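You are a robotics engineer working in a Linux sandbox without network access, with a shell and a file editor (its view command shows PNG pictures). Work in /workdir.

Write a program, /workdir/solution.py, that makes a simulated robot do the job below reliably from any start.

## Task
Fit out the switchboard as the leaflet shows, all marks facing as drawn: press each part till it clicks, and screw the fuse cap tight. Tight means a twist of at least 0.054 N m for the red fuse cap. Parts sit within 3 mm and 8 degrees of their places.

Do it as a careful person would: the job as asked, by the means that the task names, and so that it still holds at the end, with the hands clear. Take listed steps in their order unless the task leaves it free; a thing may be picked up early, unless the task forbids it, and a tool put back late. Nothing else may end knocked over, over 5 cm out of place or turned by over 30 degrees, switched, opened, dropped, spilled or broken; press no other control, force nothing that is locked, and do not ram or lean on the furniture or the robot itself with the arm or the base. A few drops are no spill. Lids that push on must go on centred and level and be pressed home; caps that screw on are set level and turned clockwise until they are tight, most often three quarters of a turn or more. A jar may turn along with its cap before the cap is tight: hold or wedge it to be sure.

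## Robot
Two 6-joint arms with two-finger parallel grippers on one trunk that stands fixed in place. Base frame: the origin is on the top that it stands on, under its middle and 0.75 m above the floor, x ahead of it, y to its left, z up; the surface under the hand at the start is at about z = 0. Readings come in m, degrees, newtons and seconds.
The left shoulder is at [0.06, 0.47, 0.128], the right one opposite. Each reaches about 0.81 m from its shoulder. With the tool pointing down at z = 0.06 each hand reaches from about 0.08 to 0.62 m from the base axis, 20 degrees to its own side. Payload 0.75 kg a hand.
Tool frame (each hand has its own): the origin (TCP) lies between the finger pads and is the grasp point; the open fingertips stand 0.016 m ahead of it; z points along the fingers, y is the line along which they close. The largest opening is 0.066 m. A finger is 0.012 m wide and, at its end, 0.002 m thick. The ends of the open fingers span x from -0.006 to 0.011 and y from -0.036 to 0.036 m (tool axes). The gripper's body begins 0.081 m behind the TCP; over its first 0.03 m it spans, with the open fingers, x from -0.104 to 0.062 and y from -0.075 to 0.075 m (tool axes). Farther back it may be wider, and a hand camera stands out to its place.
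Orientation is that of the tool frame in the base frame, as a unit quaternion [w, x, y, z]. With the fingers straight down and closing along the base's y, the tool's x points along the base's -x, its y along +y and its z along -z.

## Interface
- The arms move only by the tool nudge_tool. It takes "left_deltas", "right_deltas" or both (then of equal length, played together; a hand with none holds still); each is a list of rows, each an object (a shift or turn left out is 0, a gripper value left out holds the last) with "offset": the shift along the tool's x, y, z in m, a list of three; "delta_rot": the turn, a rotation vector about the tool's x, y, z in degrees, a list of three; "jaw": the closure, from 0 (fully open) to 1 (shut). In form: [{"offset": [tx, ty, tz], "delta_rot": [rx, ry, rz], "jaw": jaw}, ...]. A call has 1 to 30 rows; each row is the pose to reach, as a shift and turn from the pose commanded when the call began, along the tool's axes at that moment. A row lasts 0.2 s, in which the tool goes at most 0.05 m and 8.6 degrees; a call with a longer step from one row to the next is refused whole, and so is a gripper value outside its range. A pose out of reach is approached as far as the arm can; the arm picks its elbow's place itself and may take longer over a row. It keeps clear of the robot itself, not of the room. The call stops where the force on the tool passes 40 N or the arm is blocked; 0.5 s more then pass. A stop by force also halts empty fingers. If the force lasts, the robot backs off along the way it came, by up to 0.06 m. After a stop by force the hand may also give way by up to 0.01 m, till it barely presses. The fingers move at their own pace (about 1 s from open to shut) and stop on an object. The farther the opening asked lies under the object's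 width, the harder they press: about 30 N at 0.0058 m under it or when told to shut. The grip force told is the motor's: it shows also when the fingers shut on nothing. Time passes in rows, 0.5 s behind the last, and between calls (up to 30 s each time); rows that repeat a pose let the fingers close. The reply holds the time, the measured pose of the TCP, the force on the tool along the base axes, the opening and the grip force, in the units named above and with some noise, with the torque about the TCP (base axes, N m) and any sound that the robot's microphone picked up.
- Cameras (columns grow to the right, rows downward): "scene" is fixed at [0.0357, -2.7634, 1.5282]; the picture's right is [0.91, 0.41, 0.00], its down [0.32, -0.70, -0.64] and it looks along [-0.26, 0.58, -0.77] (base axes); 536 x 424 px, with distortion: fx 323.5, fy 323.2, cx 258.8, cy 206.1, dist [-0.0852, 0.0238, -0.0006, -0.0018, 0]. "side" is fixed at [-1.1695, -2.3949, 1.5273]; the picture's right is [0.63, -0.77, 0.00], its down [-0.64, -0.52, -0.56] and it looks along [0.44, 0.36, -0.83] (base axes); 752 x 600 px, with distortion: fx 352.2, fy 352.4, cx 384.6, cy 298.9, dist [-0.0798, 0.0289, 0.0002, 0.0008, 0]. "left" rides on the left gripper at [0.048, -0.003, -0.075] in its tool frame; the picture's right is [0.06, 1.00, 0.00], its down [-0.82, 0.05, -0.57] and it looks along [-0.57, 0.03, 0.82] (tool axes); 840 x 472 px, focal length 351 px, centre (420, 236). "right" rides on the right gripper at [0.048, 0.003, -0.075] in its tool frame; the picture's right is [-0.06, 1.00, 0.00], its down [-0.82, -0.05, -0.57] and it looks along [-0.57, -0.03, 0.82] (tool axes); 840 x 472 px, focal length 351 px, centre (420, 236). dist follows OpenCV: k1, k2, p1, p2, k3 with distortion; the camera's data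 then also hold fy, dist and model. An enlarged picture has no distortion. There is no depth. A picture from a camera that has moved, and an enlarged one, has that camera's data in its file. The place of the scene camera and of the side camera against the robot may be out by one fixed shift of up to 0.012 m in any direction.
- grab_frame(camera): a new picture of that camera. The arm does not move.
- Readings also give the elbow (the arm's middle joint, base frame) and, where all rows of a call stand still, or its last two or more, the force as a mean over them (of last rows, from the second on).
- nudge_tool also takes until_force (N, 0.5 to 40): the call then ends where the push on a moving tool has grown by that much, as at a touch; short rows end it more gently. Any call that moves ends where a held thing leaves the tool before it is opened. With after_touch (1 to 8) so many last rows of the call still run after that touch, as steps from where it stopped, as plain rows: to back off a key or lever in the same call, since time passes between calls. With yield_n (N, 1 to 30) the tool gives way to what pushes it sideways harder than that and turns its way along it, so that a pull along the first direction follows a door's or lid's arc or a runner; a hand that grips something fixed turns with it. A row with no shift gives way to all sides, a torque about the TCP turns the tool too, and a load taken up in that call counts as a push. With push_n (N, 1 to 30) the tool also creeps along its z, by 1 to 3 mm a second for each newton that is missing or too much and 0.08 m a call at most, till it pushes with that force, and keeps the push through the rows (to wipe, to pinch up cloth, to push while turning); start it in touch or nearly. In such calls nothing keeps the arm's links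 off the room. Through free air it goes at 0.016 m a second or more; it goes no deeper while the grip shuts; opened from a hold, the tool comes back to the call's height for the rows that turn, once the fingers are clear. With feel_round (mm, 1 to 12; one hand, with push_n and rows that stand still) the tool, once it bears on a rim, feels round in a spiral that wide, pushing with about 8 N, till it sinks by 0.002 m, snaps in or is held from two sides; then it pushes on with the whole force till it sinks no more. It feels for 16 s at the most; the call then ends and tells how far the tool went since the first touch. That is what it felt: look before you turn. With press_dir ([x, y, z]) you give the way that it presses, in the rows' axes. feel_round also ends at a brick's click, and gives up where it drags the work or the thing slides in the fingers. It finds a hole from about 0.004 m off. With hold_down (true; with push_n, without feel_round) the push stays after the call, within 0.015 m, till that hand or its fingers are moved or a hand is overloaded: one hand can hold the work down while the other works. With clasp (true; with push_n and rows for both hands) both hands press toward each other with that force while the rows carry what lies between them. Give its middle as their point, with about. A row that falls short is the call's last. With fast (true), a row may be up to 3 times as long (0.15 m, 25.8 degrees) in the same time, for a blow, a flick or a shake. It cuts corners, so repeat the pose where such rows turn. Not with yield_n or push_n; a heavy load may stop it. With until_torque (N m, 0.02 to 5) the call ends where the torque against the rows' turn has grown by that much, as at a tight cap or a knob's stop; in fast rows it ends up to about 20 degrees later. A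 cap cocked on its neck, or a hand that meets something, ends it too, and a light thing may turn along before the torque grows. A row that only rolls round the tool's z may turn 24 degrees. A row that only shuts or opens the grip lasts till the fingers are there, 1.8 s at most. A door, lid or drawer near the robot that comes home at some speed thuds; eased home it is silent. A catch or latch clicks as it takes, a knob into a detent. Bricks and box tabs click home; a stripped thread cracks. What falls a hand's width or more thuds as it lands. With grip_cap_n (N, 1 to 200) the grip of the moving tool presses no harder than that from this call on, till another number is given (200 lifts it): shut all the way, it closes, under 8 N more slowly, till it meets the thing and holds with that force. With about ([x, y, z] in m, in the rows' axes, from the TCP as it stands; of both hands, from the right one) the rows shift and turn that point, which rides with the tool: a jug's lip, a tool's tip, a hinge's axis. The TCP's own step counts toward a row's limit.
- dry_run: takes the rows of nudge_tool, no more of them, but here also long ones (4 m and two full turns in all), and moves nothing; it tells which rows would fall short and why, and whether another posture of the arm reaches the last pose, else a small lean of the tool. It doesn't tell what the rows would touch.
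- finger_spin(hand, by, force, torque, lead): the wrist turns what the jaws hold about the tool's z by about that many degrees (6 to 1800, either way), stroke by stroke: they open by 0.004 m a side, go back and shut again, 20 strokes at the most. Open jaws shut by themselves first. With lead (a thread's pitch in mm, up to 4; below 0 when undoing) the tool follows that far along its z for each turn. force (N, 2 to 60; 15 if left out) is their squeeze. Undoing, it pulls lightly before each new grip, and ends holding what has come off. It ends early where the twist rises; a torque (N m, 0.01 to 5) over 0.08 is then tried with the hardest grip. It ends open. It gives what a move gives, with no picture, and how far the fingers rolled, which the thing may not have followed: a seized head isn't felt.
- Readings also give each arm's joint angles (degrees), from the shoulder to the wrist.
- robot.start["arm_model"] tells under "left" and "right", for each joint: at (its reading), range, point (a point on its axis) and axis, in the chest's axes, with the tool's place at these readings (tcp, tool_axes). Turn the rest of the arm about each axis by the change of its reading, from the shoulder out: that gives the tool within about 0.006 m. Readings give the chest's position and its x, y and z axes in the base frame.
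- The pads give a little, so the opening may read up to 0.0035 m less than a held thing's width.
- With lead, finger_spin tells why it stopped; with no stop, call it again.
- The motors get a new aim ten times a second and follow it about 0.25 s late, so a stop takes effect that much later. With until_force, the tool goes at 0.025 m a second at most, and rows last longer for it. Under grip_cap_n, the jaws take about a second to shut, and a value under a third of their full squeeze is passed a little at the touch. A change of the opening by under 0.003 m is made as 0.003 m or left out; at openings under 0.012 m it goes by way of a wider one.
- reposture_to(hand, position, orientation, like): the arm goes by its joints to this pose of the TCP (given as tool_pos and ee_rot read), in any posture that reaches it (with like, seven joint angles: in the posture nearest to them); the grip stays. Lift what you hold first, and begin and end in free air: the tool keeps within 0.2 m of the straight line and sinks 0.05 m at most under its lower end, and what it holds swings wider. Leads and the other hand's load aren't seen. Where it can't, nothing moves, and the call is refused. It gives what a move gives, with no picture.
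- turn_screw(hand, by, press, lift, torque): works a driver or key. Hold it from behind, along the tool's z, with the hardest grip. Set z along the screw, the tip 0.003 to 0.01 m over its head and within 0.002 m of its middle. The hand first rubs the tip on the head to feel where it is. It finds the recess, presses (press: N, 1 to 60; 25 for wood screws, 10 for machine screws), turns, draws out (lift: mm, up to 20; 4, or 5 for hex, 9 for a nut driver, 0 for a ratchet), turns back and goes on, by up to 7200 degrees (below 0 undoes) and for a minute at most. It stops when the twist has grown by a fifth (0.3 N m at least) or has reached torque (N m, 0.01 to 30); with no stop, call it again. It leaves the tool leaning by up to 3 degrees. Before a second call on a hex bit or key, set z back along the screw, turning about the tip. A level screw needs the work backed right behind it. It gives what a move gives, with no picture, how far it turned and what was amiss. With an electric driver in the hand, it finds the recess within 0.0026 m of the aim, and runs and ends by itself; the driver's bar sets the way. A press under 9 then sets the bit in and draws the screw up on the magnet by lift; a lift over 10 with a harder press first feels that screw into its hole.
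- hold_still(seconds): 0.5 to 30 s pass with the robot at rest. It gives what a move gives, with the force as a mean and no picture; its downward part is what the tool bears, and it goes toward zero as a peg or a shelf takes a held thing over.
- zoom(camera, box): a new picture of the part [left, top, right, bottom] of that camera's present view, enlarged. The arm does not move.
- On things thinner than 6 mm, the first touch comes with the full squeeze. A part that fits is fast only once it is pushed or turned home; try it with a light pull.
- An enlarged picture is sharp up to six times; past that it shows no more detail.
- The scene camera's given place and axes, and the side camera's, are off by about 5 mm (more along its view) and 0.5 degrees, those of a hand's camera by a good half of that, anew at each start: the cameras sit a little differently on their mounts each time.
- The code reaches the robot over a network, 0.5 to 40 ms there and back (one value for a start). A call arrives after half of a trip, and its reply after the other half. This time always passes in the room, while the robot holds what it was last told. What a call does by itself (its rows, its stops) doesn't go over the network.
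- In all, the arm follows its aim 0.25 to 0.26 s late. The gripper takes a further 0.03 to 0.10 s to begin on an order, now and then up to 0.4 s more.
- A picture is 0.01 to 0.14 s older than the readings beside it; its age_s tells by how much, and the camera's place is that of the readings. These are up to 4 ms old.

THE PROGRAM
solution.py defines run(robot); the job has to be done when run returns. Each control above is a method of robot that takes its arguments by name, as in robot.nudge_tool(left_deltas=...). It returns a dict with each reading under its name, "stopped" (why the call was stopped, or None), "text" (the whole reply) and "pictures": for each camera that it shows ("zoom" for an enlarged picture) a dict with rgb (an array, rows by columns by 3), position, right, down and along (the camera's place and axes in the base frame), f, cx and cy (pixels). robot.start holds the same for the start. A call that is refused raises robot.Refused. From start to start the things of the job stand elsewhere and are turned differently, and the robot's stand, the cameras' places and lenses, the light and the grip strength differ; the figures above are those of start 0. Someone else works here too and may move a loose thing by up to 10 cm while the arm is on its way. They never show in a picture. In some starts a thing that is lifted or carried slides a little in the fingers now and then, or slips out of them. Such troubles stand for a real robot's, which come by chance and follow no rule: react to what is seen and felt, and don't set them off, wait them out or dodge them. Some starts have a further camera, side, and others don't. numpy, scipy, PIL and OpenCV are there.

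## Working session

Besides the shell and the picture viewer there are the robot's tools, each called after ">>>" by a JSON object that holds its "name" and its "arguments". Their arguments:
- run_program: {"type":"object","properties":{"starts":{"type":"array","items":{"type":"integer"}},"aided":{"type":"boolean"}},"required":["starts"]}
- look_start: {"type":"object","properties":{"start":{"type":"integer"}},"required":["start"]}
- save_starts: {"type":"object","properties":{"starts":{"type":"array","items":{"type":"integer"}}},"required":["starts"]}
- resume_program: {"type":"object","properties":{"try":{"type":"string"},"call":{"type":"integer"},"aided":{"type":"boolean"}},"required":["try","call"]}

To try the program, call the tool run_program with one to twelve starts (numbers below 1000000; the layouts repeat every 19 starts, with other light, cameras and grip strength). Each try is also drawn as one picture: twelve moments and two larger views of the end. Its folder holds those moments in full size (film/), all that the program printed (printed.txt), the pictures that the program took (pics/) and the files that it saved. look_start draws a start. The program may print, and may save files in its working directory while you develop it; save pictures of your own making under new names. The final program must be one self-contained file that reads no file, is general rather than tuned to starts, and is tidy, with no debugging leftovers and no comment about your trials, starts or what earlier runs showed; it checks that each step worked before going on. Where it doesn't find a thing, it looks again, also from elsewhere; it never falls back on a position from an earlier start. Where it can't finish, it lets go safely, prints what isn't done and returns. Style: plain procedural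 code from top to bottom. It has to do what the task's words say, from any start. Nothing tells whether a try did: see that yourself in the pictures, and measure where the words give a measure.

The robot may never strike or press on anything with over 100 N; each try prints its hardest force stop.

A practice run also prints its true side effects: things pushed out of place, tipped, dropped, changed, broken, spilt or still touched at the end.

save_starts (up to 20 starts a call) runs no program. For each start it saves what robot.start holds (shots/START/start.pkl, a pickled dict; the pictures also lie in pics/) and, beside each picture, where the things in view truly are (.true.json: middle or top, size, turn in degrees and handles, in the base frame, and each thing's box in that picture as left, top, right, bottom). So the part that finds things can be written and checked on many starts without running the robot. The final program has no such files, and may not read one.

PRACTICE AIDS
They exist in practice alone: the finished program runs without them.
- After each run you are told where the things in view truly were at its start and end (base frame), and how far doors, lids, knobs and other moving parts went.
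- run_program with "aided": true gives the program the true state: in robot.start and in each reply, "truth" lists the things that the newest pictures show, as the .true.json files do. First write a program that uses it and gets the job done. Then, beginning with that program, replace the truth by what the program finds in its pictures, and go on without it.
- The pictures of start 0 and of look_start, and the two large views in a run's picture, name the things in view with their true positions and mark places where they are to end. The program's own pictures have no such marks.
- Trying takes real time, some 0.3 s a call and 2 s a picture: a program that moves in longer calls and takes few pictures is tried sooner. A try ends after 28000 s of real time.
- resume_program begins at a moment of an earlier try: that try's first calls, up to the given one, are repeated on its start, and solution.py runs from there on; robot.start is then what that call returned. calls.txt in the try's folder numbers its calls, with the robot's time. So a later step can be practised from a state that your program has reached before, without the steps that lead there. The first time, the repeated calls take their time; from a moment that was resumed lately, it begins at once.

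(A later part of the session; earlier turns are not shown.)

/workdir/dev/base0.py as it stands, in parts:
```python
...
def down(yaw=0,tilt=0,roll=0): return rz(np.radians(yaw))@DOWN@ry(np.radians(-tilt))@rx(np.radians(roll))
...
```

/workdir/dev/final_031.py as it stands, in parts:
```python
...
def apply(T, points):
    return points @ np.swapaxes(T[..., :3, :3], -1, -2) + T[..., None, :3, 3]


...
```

View /workdir/v/a.jpg

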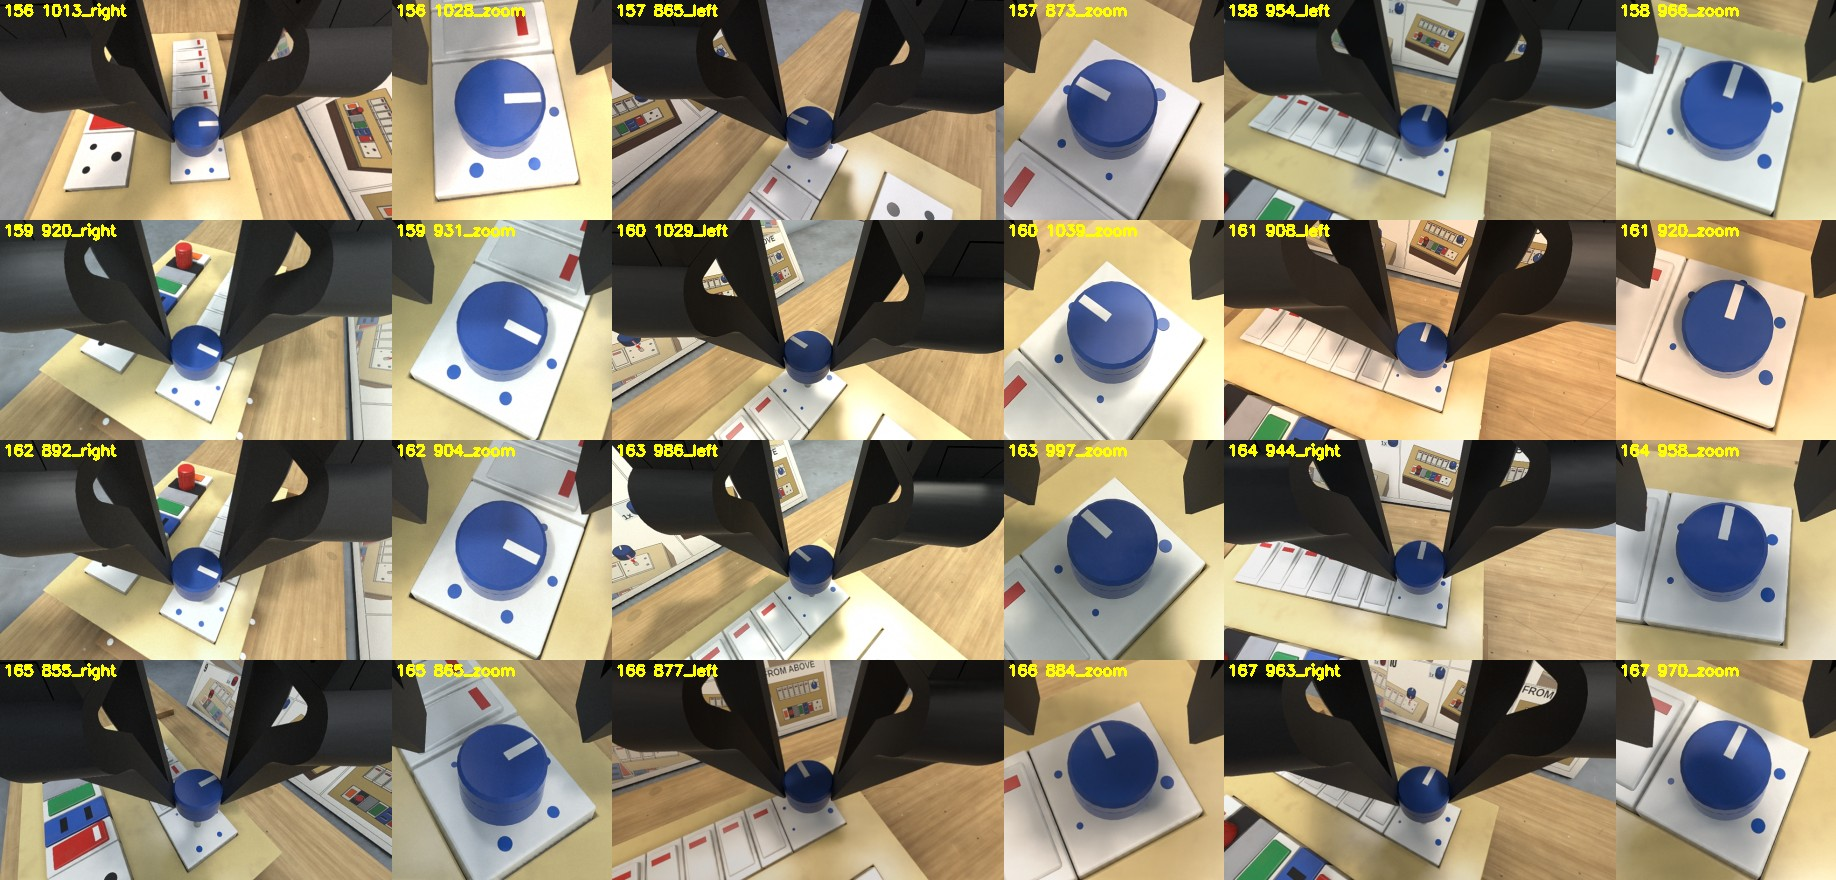

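View /workdir/runs/031_start163/film.png

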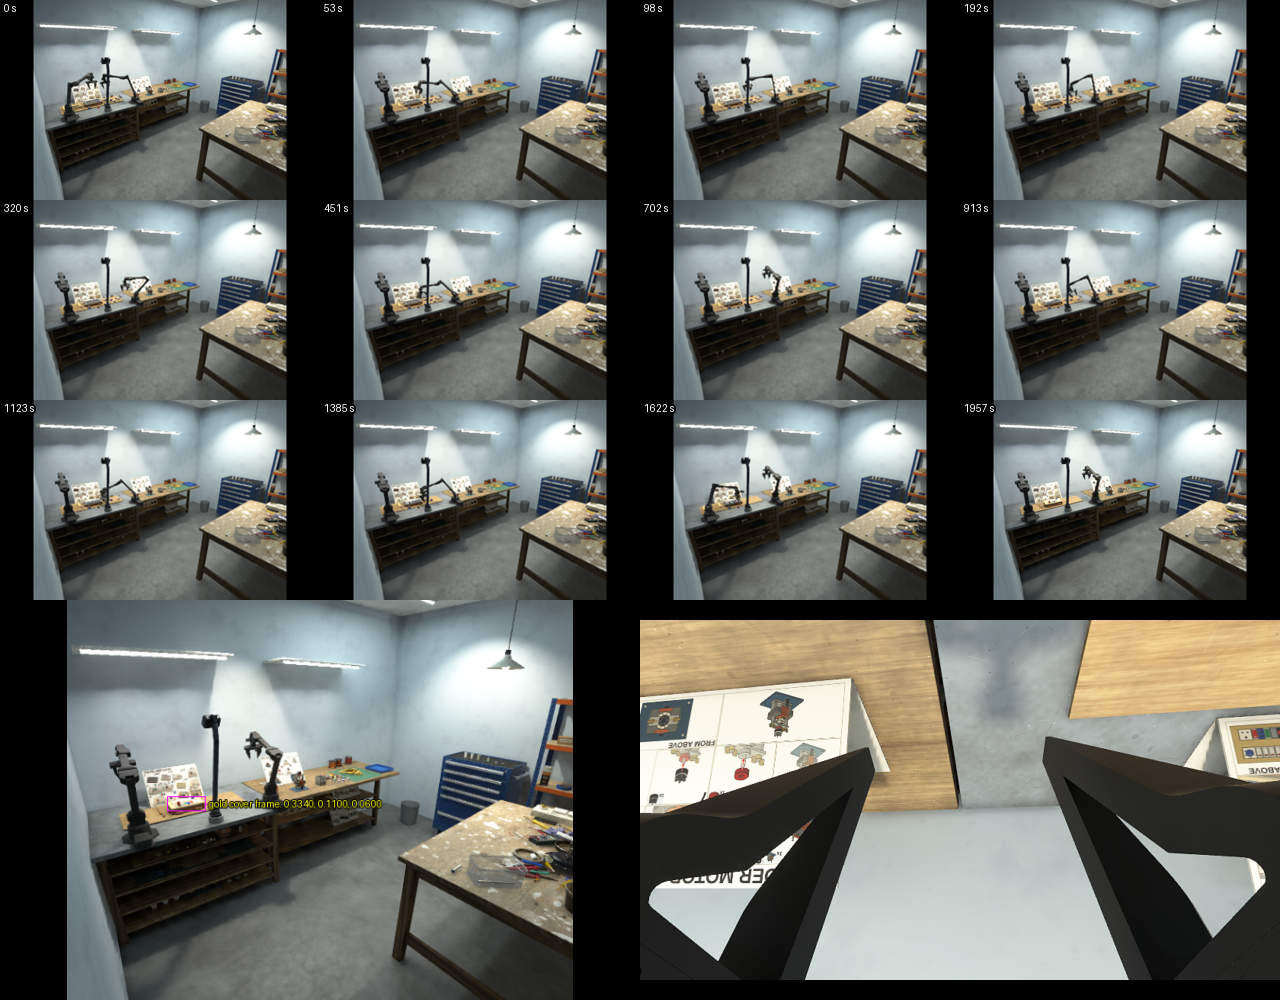

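```bash
cd /workdir && cat > dev/events.py <<'EOF'
import sys, glob
K={'nudge_tool':'n','reposture_to':'R','zoom':'z','grab_frame':'G'}
import re
for d in sorted(glob.glob(f'/workdir/runs/{sys.argv[1]}_start*')):
    rows=[l.split() for l in open(d+'/calls.txt') if l[0].isdigit()]
    s=''.join(K.get(r[-1],'?') for r in rows)
    ev=[m for m in re.finditer(r'G(n{1,3}G){2,}',s) if m.start()>150]
    print(d[-3:],[(m.start()+1,s[m.start()-16:m.start()]+'|'+m[0]) for m in ev])
EOF
python3 dev/events.py 031; echo; python3 dev/events.py 030; grep -H -E "dropped|grasp failed|search near" runs/030_start*/notes.txt | cut -c15-90
cat > dev/caps.py <<'EOF'
import sys, glob, json, cv2, numpy as np
ims=[]
for d in sorted(glob.glob(f'/workdir/runs/{sys.argv[1]}_start*')):
    if d[-3:] not in sys.argv[2:]: continue
    fs=[f for f in sorted(glob.glob(d+'/pics/*.png'),key=lambda f:int(f.split('/')[-1].split('_')[0])) if 'zoom' not in f][-4:]
    for f in fs:
        im=np.ascontiguousarray(cv2.resize(cv2.imread(f),(470,264),interpolation=cv2.INTER_AREA)[::-1,::-1]); cv2.putText(im,d[-3:]+' '+f.split('/')[-1][:-4],(3,15),0,0.5,(0,255,255),2); ims.append(im)
cv2.imwrite('/workdir/v/a.jpg',np.vstack([np.hstack(ims[i:i+4]) for i in range(0,len(ims),4)]),[1,90])
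EOF
python3 dev/caps.py 031 163 166
```

```text
156 []
157 []
158 []
159 [(718, 'nRnnnnGnnnnnnRnn|GnGnnGnnG')]
160 [(219, 'nRnnnnnnRnnnznzn|GnGnG'), (796, 'nnRnnGnnnnnnnRnn|GnGnGnG')]
161 [(195, 'zGnnnnnRnnnznnzn|GnGnG')]
162 []
163 [(398, 'nnnnRnnnznnnnnnn|GnGnG')]
164 []
165 []
166 []
167 []

144 [(212, 'znznznznznznznzn|GnGnGnGnGnGnGnGnnGnGnGnGnGnGnGnGnGnnG')]
145 [(207, 'nnnnnznnnnnznnzn|GnGnG')]
146 [(411, 'nnnnnznnnnnnRnnn|GnGnG'), (472, 'nnnnnnznnnnnznzn|GnGnG'), (710, 'nRnRnnnznnnnnRnn|GnGnG')]
147 []
148 []
149 []
150 [(753, 'nznnnnnznnnnnRnn|GnGnG')]
151 [(362, 'nnnnnnnRnnnnznzn|GnGnG')]
152 []
153 []
154 []
155 []
145/notes.txt:205 430 search near [ -94.5 -219.3   22.5]
146/notes.txt:406 800    !! dropped regulator [-170.5 -109.6   77.4]
146/notes.txt:408 802 search near [-171.  -112.2   60.2]
146/notes.txt:470 930 search near [-170.3 -115.1   16.2]
146/notes.txt:706 1403    !! dropped outlet [ 128.  -121.9   90.3]
146/notes.txt:708 1405 search near [ 132.6 -122.1   68.6]
150/notes.txt:749 1491    !! dropped outlet [-166.9  -12.1   80.3]
150/notes.txt:751 1493 search near [-169.8  -10.9   58.3]
151/notes.txt:360 745 search near [  65.  -439.4   22.4]
```

View /workdir/v/a.jpg

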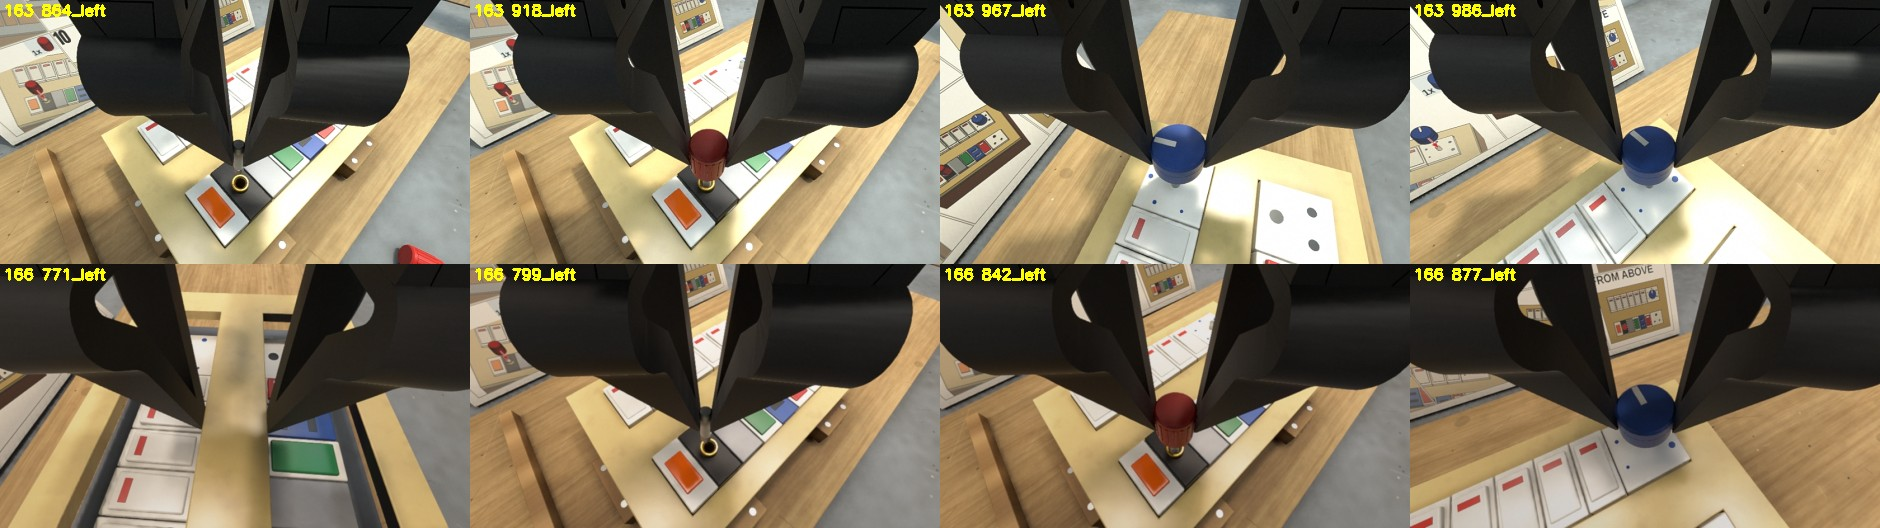

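```bash
cd /workdir && cat > dev/around.py <<'EOF'
import sys, glob, cv2, numpy as np
ims=[]
for spec in sys.argv[2:]:
    s,call=spec.split(':'); d=f'/workdir/runs/{sys.argv[1]}_start{s}'
    rows=[l.split() for l in open(d+'/calls.txt') if l[0].isdigit()]
    k=sum(r[-1] in('zoom','grab_frame') for r in rows[:int(call)-1])
    fs=[f for f in sorted(glob.glob(d+'/pics/*.png'),key=lambda f:int(f.split('/')[-1].split('_')[0])) if not f.split('/')[-1].startswith('000')]
    for f in (fs[k-2],fs[k-1],fs[k],fs[k+1],fs[k+3]):
        im=np.ascontiguousarray(cv2.resize(cv2.imread(f),(384,216),interpolation=cv2.INTER_AREA)[::-1,::-1]); cv2.putText(im,s+' '+f.split('/')[-1][:-4],(3,15),0,0.5,(0,255,255),2); ims.append(im)
cv2.imwrite('/workdir/v/a.jpg',np.vstack([np.hstack(ims[i:i+5]) for i in range(0,len(ims),5)]),[1,90])
EOF
python3 dev/around.py 031 159:718 160:219 160:796 161:195 163:398; python3 - <<'EOF'
K={'nudge_tool':'n','reposture_to':'R','zoom':'z','grab_frame':'G'}
rows=[l.split() for l in open('/workdir/runs/031_start160/calls.txt') if l[0].isdigit()]
print(' '.join(f"{r[0]}{K[r[-1]]}({float(r[1])-float(p[1]):.0f})" for p,r in zip(rows[879:],rows[880:])))
EOF
```

```text
881n(5) 882z(0) 883n(4) 884z(0) 885n(2) 886n(2) 887n(1) 888n(1) 889n(2) 890n(3) 891z(0) 892G(0) 893n(2) 894n(1) 895n(1) 896n(1) 897n(1) 898n(1) 899n(1) 900n(1) 901n(2) 902n(17) 903R(1) 904n(2) 905R(1) 906n(7) 907n(1) 908n(6) 909n(4) 910n(1) 911n(1) 912n(1) 913n(1) 914n(1) 915n(6) 916n(4) 917n(1) 918n(7) 919n(4) 920n(1) 921n(1) 922n(1) 923n(1) 924n(1) 925n(1) 926n(1) 927n(1) 928n(7) 929n(4) 930n(2) 931n(1) 932n(2) 933n(4) 934z(0) 935n(2) 936n(2) 937n(1) 938n(1) 939n(2) 940n(5) 941z(0) 942G(0) 943n(2) 944n(1) 945n(1) 946n(1) 947n(1) 948n(1) 949n(1) 950n(1) 951n(2) 952n(2) 953z(0) 954G(0) 955n(2) 956n(1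) 957n(1) 958n(1) 959n(1) 960n(1) 961n(1) 962n(1) 963n(2) 964n(2) 965z(0) 966G(0) 967n(2) 968n(1) 969n(1) 970n(1) 971n(1) 972n(1) 973n(2) 974n(1) 975n(2) 976z(0) 977n(2) 978n(1) 979n(1) 980n(1) 981n(1) 982n(1) 983n(1) 984n(1) 985n(2) 986n(4) 987R(1) 988n(2) 989n(4) 990n(2)
```

View /workdir/v/a.jpg

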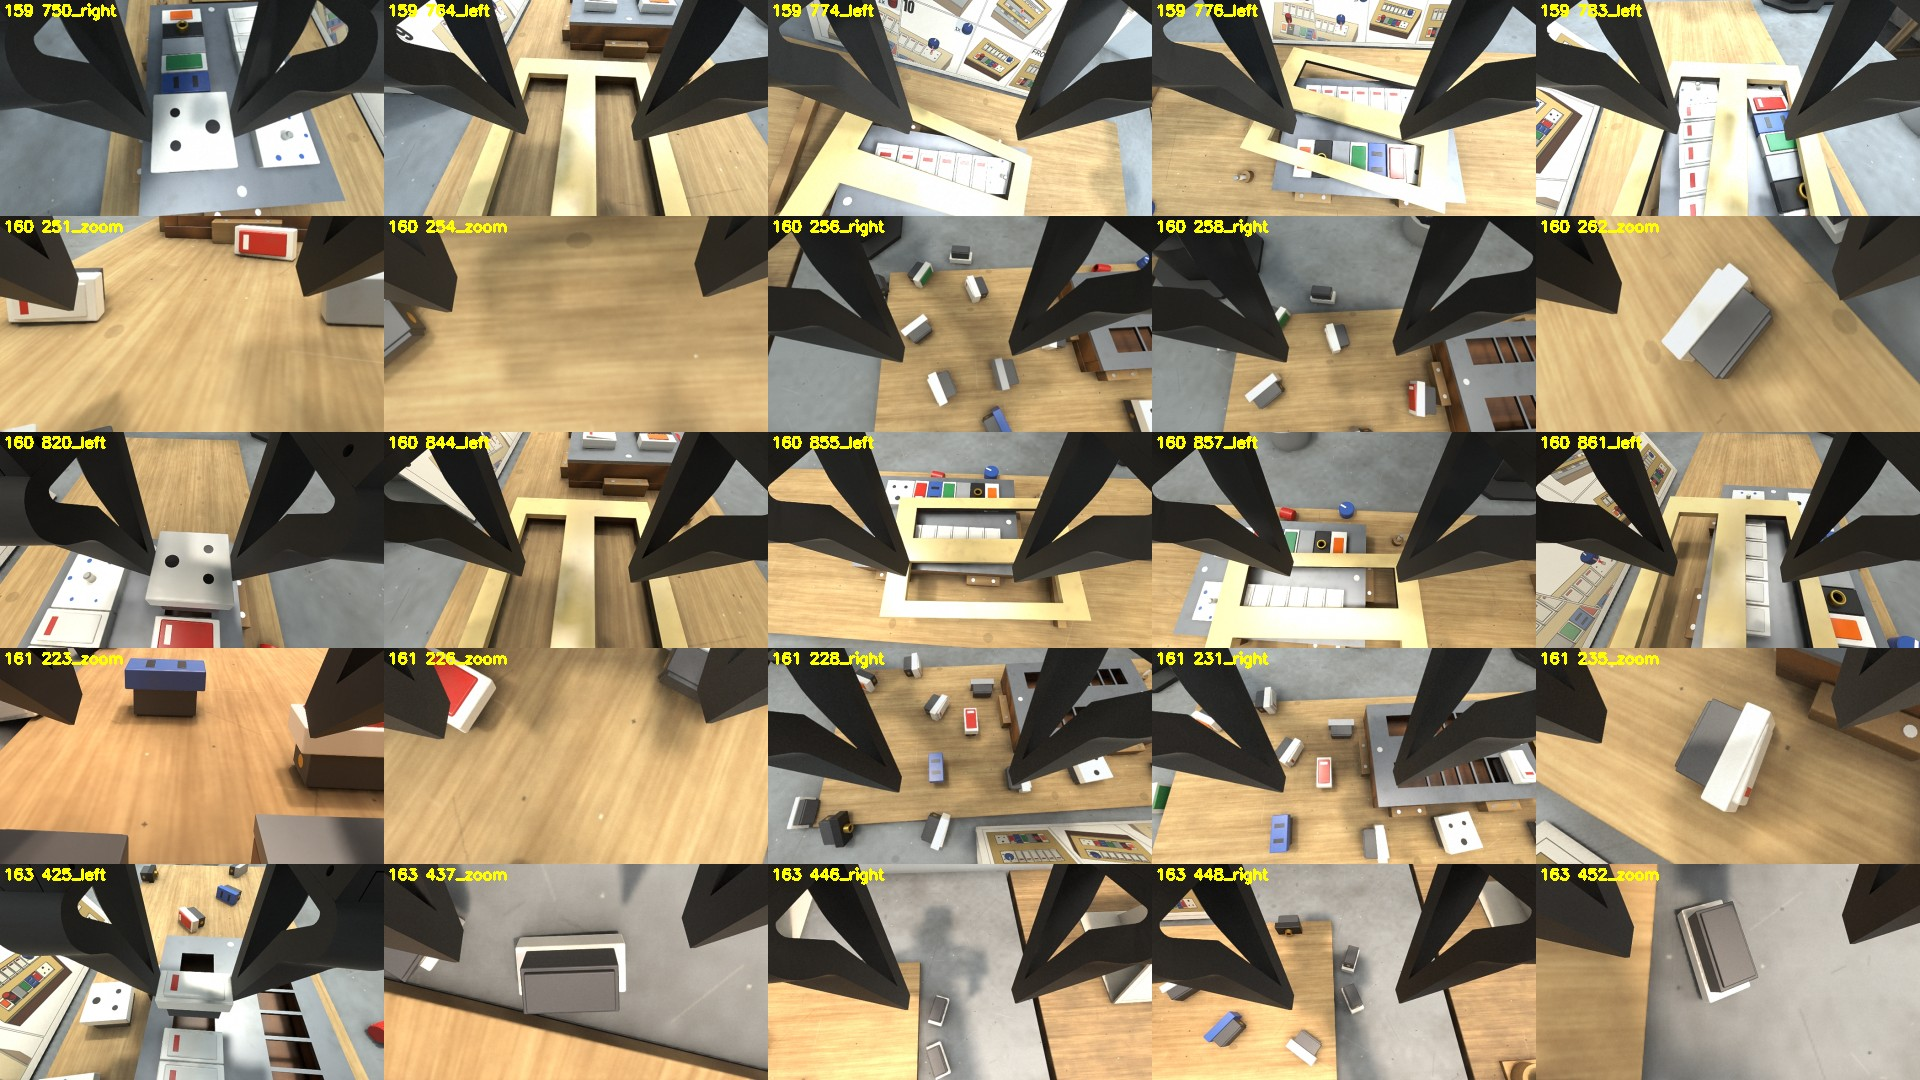

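```bash
cd /workdir; cat > solution.py <<'EOF'
import numpy as np, cv2
from scipy.spatial.transform import Rotation
def run(robot):
    def truth(tag, r):
        for t in r.get('truth') or []:
            if any(w in str(t) for w in ('fuse', 'lamp', 'blank')): print(tag, str(t)[:230])
    def say(tag, r): print(tag, r['left_moment'], r['left_ft_force'], r['left_gripper_width'], r['left_joint angles'][-1], r.get('heard'), r['stopped'])
    r = robot.start; say('at twist', r)
    truth('before', robot.grab_frame(camera='left'))
    w, x, y, z = r['left_ee_rot']; down = Rotation.from_quat([x, y, z, w]).inv().apply([0, 0, -1])
    def roll(a): return robot.nudge_tool(left_deltas=[{'delta_rot': (down * a * (k + 1) / 12).tolist()} for k in range(12)], about=[0.003, 0, 0.012])
    robot.nudge_tool(left_deltas=[{'jaw': 0.5}])
    truth('let go', robot.grab_frame(camera='left'))
    roll(-90)
    say('gripped', robot.nudge_tool(left_deltas=[{'jaw': 1}]))
    for k in range(3): say('turned', roll(25))
    robot.nudge_tool(left_deltas=[{'jaw': 0.2}])
    robot.nudge_tool(left_deltas=[{'offset': (-down * 0.02 * k).tolist()} for k in (1, 2, 3)])
    truth('after', robot.grab_frame(camera='left'))
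    robot.zoom(camera='left', box=[300, 40, 540, 260])
EOF
```

```text
(no output)
```

>>> {"name": "resume_program", "arguments": {"try": "031_start160", "call": 930, "aided": true}}

```text
start 160: the program ran to its end; ended at 1944 s after 12 calls; force stops 0; side effects: none; picture: runs/032_start160/film.png
truly, at the start (base frame, m): ceramic fuse link middle [0.264, 0.235, 0.028], turned -90.0 degrees; white switch middle [0.24, -0.399, 0.016], turned -68.0 degrees; white switch middle [0.17, -0.238, 0.015], turned 169.0 degrees; white switch middle [0.503, -0.293, 0.023], turned 120.0 degrees; white switch middle [0.421, -0.282, 0.023], turned 111.0 degrees; white switch middle [0.454, -0.076, 0.023], turned -28.0 degrees; white switch middle [0.332, -0.232, 0.023], turned 108.0 degrees; fan regulator middle [0.462, 0.156, 0.032], turned -59.0 degrees; orange pilot lamp middle [0.331, -0.318, 0.023], turned 38.0 degrees; black fuse holder middle [0.526, -0.349, 0.015], turned 0.0 degrees; grey blank middle [0.408, -0.185, 0.023], turned 97.0 degrees; green bell push middle [0.218, -0.319, 0.023], turned -120.0 degrees; blue charging port middle [0.479, -0.207, 0.023], turned -68.0 degrees; red switch middle [0.354, -0.095, 0.023], turned 77.0 degrees; three-pin outlet middle [0.479, 0.01, 0.027], turned -3.0 degrees; gold cover frame middle [0.394, 0.345, 0.03], turned -90.0 degrees
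truly, at the end (base frame, m): white switch middle [0.374, 0.048, 0.056], turned -90.0 degrees; white switch middle [0.374, 0.025, 0.056], turned -90.0 degrees; white switch middle [0.374, 0.07, 0.055], turned -90.0 degrees; white switch middle [0.374, 0.093, 0.055], turned -90.0 degrees; white switch middle [0.374, 0.138, 0.055], turned -90.0 degrees; white switch middle [0.374, 0.116, 0.055], turned -90.0 degrees; fan regulator middle [0.374, -0.009, 0.058], turned -90.0 degrees; orange pilot lamp middle [0.296, 0.138, 0.053], turned -90.0 degrees; black fuse holder middle [0.296, 0.115, 0.058], turned 89.0 degrees; grey blank middle [0.296, 0.093, 0.054], turned -90.0 degrees; green bell push middle [0.296, 0.071, 0.055], turned -90.0 degrees; blue charging port middle [0.296, 0.048, 0.054], turned -90.0 degrees; red switch middle [0.296, 0.025, 0.056], turned -90.0 degrees; three-pin outlet middle [0.296, -0.009, 0.053], turned -90.0 degrees; gold cover frame middle [0.335, 0.059, 0.06], turned -90.0 degrees; red fuse cap middle [0.297, 0.115, 0.082], turned 7.0 degrees
at twist [-0.29, -0.01, 0.44] [0.2, -0.3, -0.3] 0.0182 -156.0 None None
before {'name': 'orange pilot lamp', 'centre': [0.296, 0.138, 0.053], 'size': [0.022, 0.045, 0.03], 'yaw': -90.0, 'tilt': 1, 'foot_top_z': [0.038, 0.069]}
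before {'name': 'black fuse holder', 'centre': [0.296, 0.116, 0.058], 'size': [0.022, 0.045, 0.037], 'yaw': 88.0, 'tilt': 2, 'foot_top_z': [0.039, 0.078]}
before {'name': 'grey blank', 'centre': [0.296, 0.093, 0.054], 'size': [0.022, 0.045, 0.03], 'yaw': -90.0, 'tilt': 1, 'foot_top_z': [0.038, 0.069]}
before {'name': 'red fuse cap', 'centre': [0.297, 0.115, 0.082], 'size': [0.02, 0.02, 0.024], 'yaw': 5.0, 'tilt': 3, 'foot_top_z': [0.069, 0.094]}
let go {'name': 'orange pilot lamp', 'centre': [0.296, 0.138, 0.053], 'size': [0.022, 0.045, 0.03], 'yaw': -90.0, 'tilt': 1, 'foot_top_z': [0.038, 0.069]}
let go {'name': 'black fuse holder', 'centre': [0.296, 0.116, 0.059], 'size': [0.022, 0.045, 0.037], 'yaw': 89.0, 'tilt': 2, 'foot_top_z': [0.039, 0.078]}
let go {'name': 'grey blank', 'centre': [0.296, 0.093, 0.054], 'size': [0.022, 0.045, 0.03], 'yaw': -90.0, 'tilt': 1, 'foot_top_z': [0.038, 0.069]}
let go {'name': 'red fuse cap', 'centre': [0.297, 0.116, 0.082], 'size': [0.02, 0.02, 0.024], 'yaw': 7.0, 'tilt': 2, 'foot_top_z': [0.07, 0.095]}
gripped [0.02, -0.03, -0.05] [-1.5, 2.9, -0.3] 0.0186 -66.8 None None
turned [0.07, 0.01, 0.38] [0.9, -3.3, 4.5] 0.0187 -90.2 None None
turned [0.06, -0.06, 0.33] [0.9, -1.6, 4.9] 0.0185 -115.3 None None
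turned [-0.06, -0.04, 0.22] [2.6, -3.7, 3.0] 0.0185 -140.8 None None
after {'name': 'orange pilot lamp', 'centre': [0.296, 0.138, 0.053], 'size': [0.022, 0.045, 0.03], 'yaw': -90.0, 'tilt': 1, 'foot_top_z': [0.038, 0.069]}
after {'name': 'black fuse holder', 'centre': [0.296, 0.115, 0.058], 'size': [0.022, 0.045, 0.037], 'yaw': 89.0, 'tilt': 4, 'foot_top_z': [0.038, 0.078]}
after {'name': 'grey blank', 'centre': [0.296, 0.093, 0.054], 'size': [0.022, 0.045, 0.03], 'yaw': -90.0, 'tilt': 1, 'foot_top_z': [0.038, 0.069]}
after {'name': 'red fuse cap', 'centre': [0.297, 0.115, 0.082], 'size': [0.02, 0.02, 0.024], 'yaw': 7.0, 'tilt': 4, 'foot_top_z': [0.069, 0.095]}
```

```bash
cd /workdir && cp dev/final_031.py solution.py && md5sum solution.py; ls runs | tail -2; cat runs/032*/printed.txt | cut -c1-260; ls runs/032*/pics | tail -4
```

```text
21d128882fbe7b35e6c0ba10a0a60276  solution.py
031_start167
032_start160
at twist [-0.29, -0.01, 0.44] [0.2, -0.3, -0.3] 0.0182 -156.0 None None
before {'name': 'orange pilot lamp', 'centre': [0.296, 0.138, 0.053], 'size': [0.022, 0.045, 0.03], 'yaw': -90.0, 'tilt': 1, 'foot_top_z': [0.038, 0.069]}
before {'name': 'black fuse holder', 'centre': [0.296, 0.116, 0.058], 'size': [0.022, 0.045, 0.037], 'yaw': 88.0, 'tilt': 2, 'foot_top_z': [0.039, 0.078]}
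before {'name': 'grey blank', 'centre': [0.296, 0.093, 0.054], 'size': [0.022, 0.045, 0.03], 'yaw': -90.0, 'tilt': 1, 'foot_top_z': [0.038, 0.069]}
before {'name': 'red fuse cap', 'centre': [0.297, 0.115, 0.082], 'size': [0.02, 0.02, 0.024], 'yaw': 5.0, 'tilt': 3, 'foot_top_z': [0.069, 0.094]}
let go {'name': 'orange pilot lamp', 'centre': [0.296, 0.138, 0.053], 'size': [0.022, 0.045, 0.03], 'yaw': -90.0, 'tilt': 1, 'foot_top_z': [0.038, 0.069]}
let go {'name': 'black fuse holder', 'centre': [0.296, 0.116, 0.059], 'size': [0.022, 0.045, 0.037], 'yaw': 89.0, 'tilt': 2, 'foot_top_z': [0.039, 0.078]}
let go {'name': 'grey blank', 'centre': [0.296, 0.093, 0.054], 'size': [0.022, 0.045, 0.03], 'yaw': -90.0, 'tilt': 1, 'foot_top_z': [0.038, 0.069]}
let go {'name': 'red fuse cap', 'centre': [0.297, 0.116, 0.082], 'size': [0.02, 0.02, 0.024], 'yaw': 7.0, 'tilt': 2, 'foot_top_z': [0.07, 0.095]}
gripped [0.02, -0.03, -0.05] [-1.5, 2.9, -0.3] 0.0186 -66.8 None None
turned [0.07, 0.01, 0.38] [0.9, -3.3, 4.5] 0.0187 -90.2 None None
turned [0.06, -0.06, 0.33] [0.9, -1.6, 4.9] 0.0185 -115.3 None None
turned [-0.06, -0.04, 0.22] [2.6, -3.7, 3.0] 0.0185 -140.8 None None
after {'name': 'orange pilot lamp', 'centre': [0.296, 0.138, 0.053], 'size': [0.022, 0.045, 0.03], 'yaw': -90.0, 'tilt': 1, 'foot_top_z': [0.038, 0.069]}
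after {'name': 'black fuse holder', 'centre': [0.296, 0.115, 0.058], 'size': [0.022, 0.045, 0.037], 'yaw': 89.0, 'tilt': 4, 'foot_top_z': [0.038, 0.078]}
after {'name': 'grey blank', 'centre': [0.296, 0.093, 0.054], 'size': [0.022, 0.045, 0.03], 'yaw': -90.0, 'tilt': 1, 'foot_top_z': [0.038, 0.069]}
after {'name': 'red fuse cap', 'centre': [0.297, 0.115, 0.082], 'size': [0.02, 0.02, 0.024], 'yaw': 7.0, 'tilt': 4, 'foot_top_z': [0.069, 0.095]}
994_left.json
994_left.png
996_left.json
996_left.png
```

```bash
cd /workdir && python3 - <<'EOF'
import glob
for f in sorted(glob.glob('runs/0[23][02460]_start1*/notes.txt')):
    step=None
    for l in open(f):
        if '====' in l: step=l.split('==== ')[1].split(' rss')[0]
        if 'pop' in l: print(f[5:17],step,l.split()[0],l.strip()[-30:])
EOF
cat > solution.py <<'EOF'
import numpy as np
from scipy.spatial.transform import Rotation
def run(robot):
    def truth(tag):
        for t in robot.grab_frame(camera='left').get('truth') or []:
            if 'fuse' in t['name']: print(tag, t['name'], t['centre'], t['tilt'], t['foot_top_z'])
    def say(tag, r): print(tag, r['left_tool_pos'], r['left_ft_force'], r['left_gripper_width'], r.get('heard'), r['stopped'])
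    r = robot.start
    w, x, y, z = r['left_ee_rot']; down = Rotation.from_quat([x, y, z, w]).inv().apply([0, 0, -1])
    say('open', robot.nudge_tool(left_deltas=[{'jaw': 0.5}])); truth('let go')
    say('shut', robot.nudge_tool(left_deltas=[{'jaw': 1}]))
    for n in (10, 20, 28):
        say('push %d' % n, robot.nudge_tool(left_deltas=[{}] * 8, push_n=n, press_dir=down.tolist())); truth('pushed')
    say('open', robot.nudge_tool(left_deltas=[{'jaw': 0.3}]))
    say('up', robot.nudge_tool(left_deltas=[{'offset': (-down * 0.02 * k).tolist()} for k in (1, 2, 3)]))
    truth('after')
EOF
```

```text
022_start108 regulator
 413 nudge_tool None ['heard: pop']
030_start147 outlet 699 posture_to None ['heard: pop']
030_start148 outlet 722 posture_to None ['heard: pop']
030_start150 outlet 775 nudge_tool None ['heard: pop']
```

>>> {"name": "resume_program", "arguments": {"try": "031_start160", "call": 930, "aided": true}}

```text
start 160: the program ran to its end; ended at 1938 s after 12 calls; force stops 0; side effects: none; picture: runs/033_start160/film.png
truly, at the start (base frame, m): ceramic fuse link middle [0.264, 0.235, 0.028], turned -90.0 degrees; white switch middle [0.24, -0.399, 0.016], turned -68.0 degrees; white switch middle [0.17, -0.238, 0.015], turned 169.0 degrees; white switch middle [0.503, -0.293, 0.023], turned 120.0 degrees; white switch middle [0.421, -0.282, 0.023], turned 111.0 degrees; white switch middle [0.454, -0.076, 0.023], turned -28.0 degrees; white switch middle [0.332, -0.232, 0.023], turned 108.0 degrees; fan regulator middle [0.462, 0.156, 0.032], turned -59.0 degrees; orange pilot lamp middle [0.331, -0.318, 0.023], turned 38.0 degrees; black fuse holder middle [0.526, -0.349, 0.015], turned 0.0 degrees; grey blank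 middle [0.408, -0.185, 0.023], turned 97.0 degrees; green bell push middle [0.218, -0.319, 0.023], turned -120.0 degrees; blue charging port middle [0.479, -0.207, 0.023], turned -68.0 degrees; red switch middle [0.354, -0.095, 0.023], turned 77.0 degrees; three-pin outlet middle [0.479, 0.01, 0.027], turned -3.0 degrees; gold cover frame middle [0.394, 0.345, 0.03], turned -90.0 degrees
truly, at the end (base frame, m): white switch middle [0.374, 0.138, 0.055], turned -90.0 degrees; fan regulator middle [0.374, -0.009, 0.058], turned -90.0 degrees; orange pilot lamp middle [0.296, 0.138, 0.053], turned -90.0 degrees; black fuse holder middle [0.296, 0.115, 0.057], turned 90.0 degrees; grey blank middle [0.296, 0.093, 0.053], turned -90.0 degrees; green bell push middle [0.296, 0.07, 0.055], turned -90.0 degrees; blue charging port middle [0.296, 0.048, 0.054], turned -90.0 degrees; red switch middle [0.296, 0.025, 0.056], turned -90.0 degrees; three-pin outlet middle [0.296, -0.009, 0.053], turned -90.0 degrees; gold cover frame middle [0.335, 0.059, 0.06], turned -90.0 degrees; red fuse cap middle [0.296, 0.114, 0.08], turned 8.0 degrees; blue regulator knob middle [0.21, 0.145, 0.02], turned 149.0 degrees; teak switchboard case middle [0.335, 0.059, 0.034], turned -90.0 degrees; switchboard job board middle [0.359, 0.06, 0.016], turned -90.0 degrees; lower fan casing middle [0.264, 0.06, -0.172], turned -90.0 degrees; fan job board middle [0.244, 0.06, -0.187], turned -90.0 degrees
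open [0.2858, 0.1038, 0.0956] [-1.0, 0.8, -0.6] 0.0331 None None
let go black fuse holder [0.296, 0.116, 0.059] 2 [0.039, 0.078]
let go red fuse cap [0.297, 0.116, 0.082] 2 [0.07, 0.095]
shut [0.2873, 0.1055, 0.0957] [-1.2, 1.6, -0.7] 0.0185 None None
push 10 [0.2879, 0.1039, 0.0949] [-2.7, 1.8, 10.7] 0.0183 None None
pushed black fuse holder [0.296, 0.115, 0.058] 3 [0.038, 0.078]
pushed red fuse cap [0.297, 0.114, 0.082] 3 [0.069, 0.094]
push 20 [0.2885, 0.1035, 0.0942] [-5.5, 5.4, 22.6] 0.0183 None None
pushed black fuse holder [0.297, 0.115, 0.058] 4 [0.038, 0.077]
pushed red fuse cap [0.297, 0.114, 0.081] 4 [0.068, 0.094]
push 28 [0.2898, 0.1025, 0.0909] [-5.6, 8.9, 28.1] 0.0183 None None
pushed black fuse holder [0.297, 0.115, 0.057] 4 [0.038, 0.077]
pushed red fuse cap [0.297, 0.113, 0.081] 4 [0.068, 0.094]
open [0.297, 0.1095, 0.0842] [-3.0, 11.5, 25.7] 0.0449 None None
up [0.2874, 0.1064, 0.1163] [-0.3, -0.7, -2.9] 0.0463 None None
after black fuse holder [0.296, 0.115, 0.057] 2 [0.038, 0.076]
after red fuse cap [0.296, 0.114, 0.08] 2 [0.068, 0.093]
```

```bash
cd /workdir && cp dev/final_031.py solution.py && md5sum solution.py
```

```text
21d128882fbe7b35e6c0ba10a0a60276  solution.py
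```

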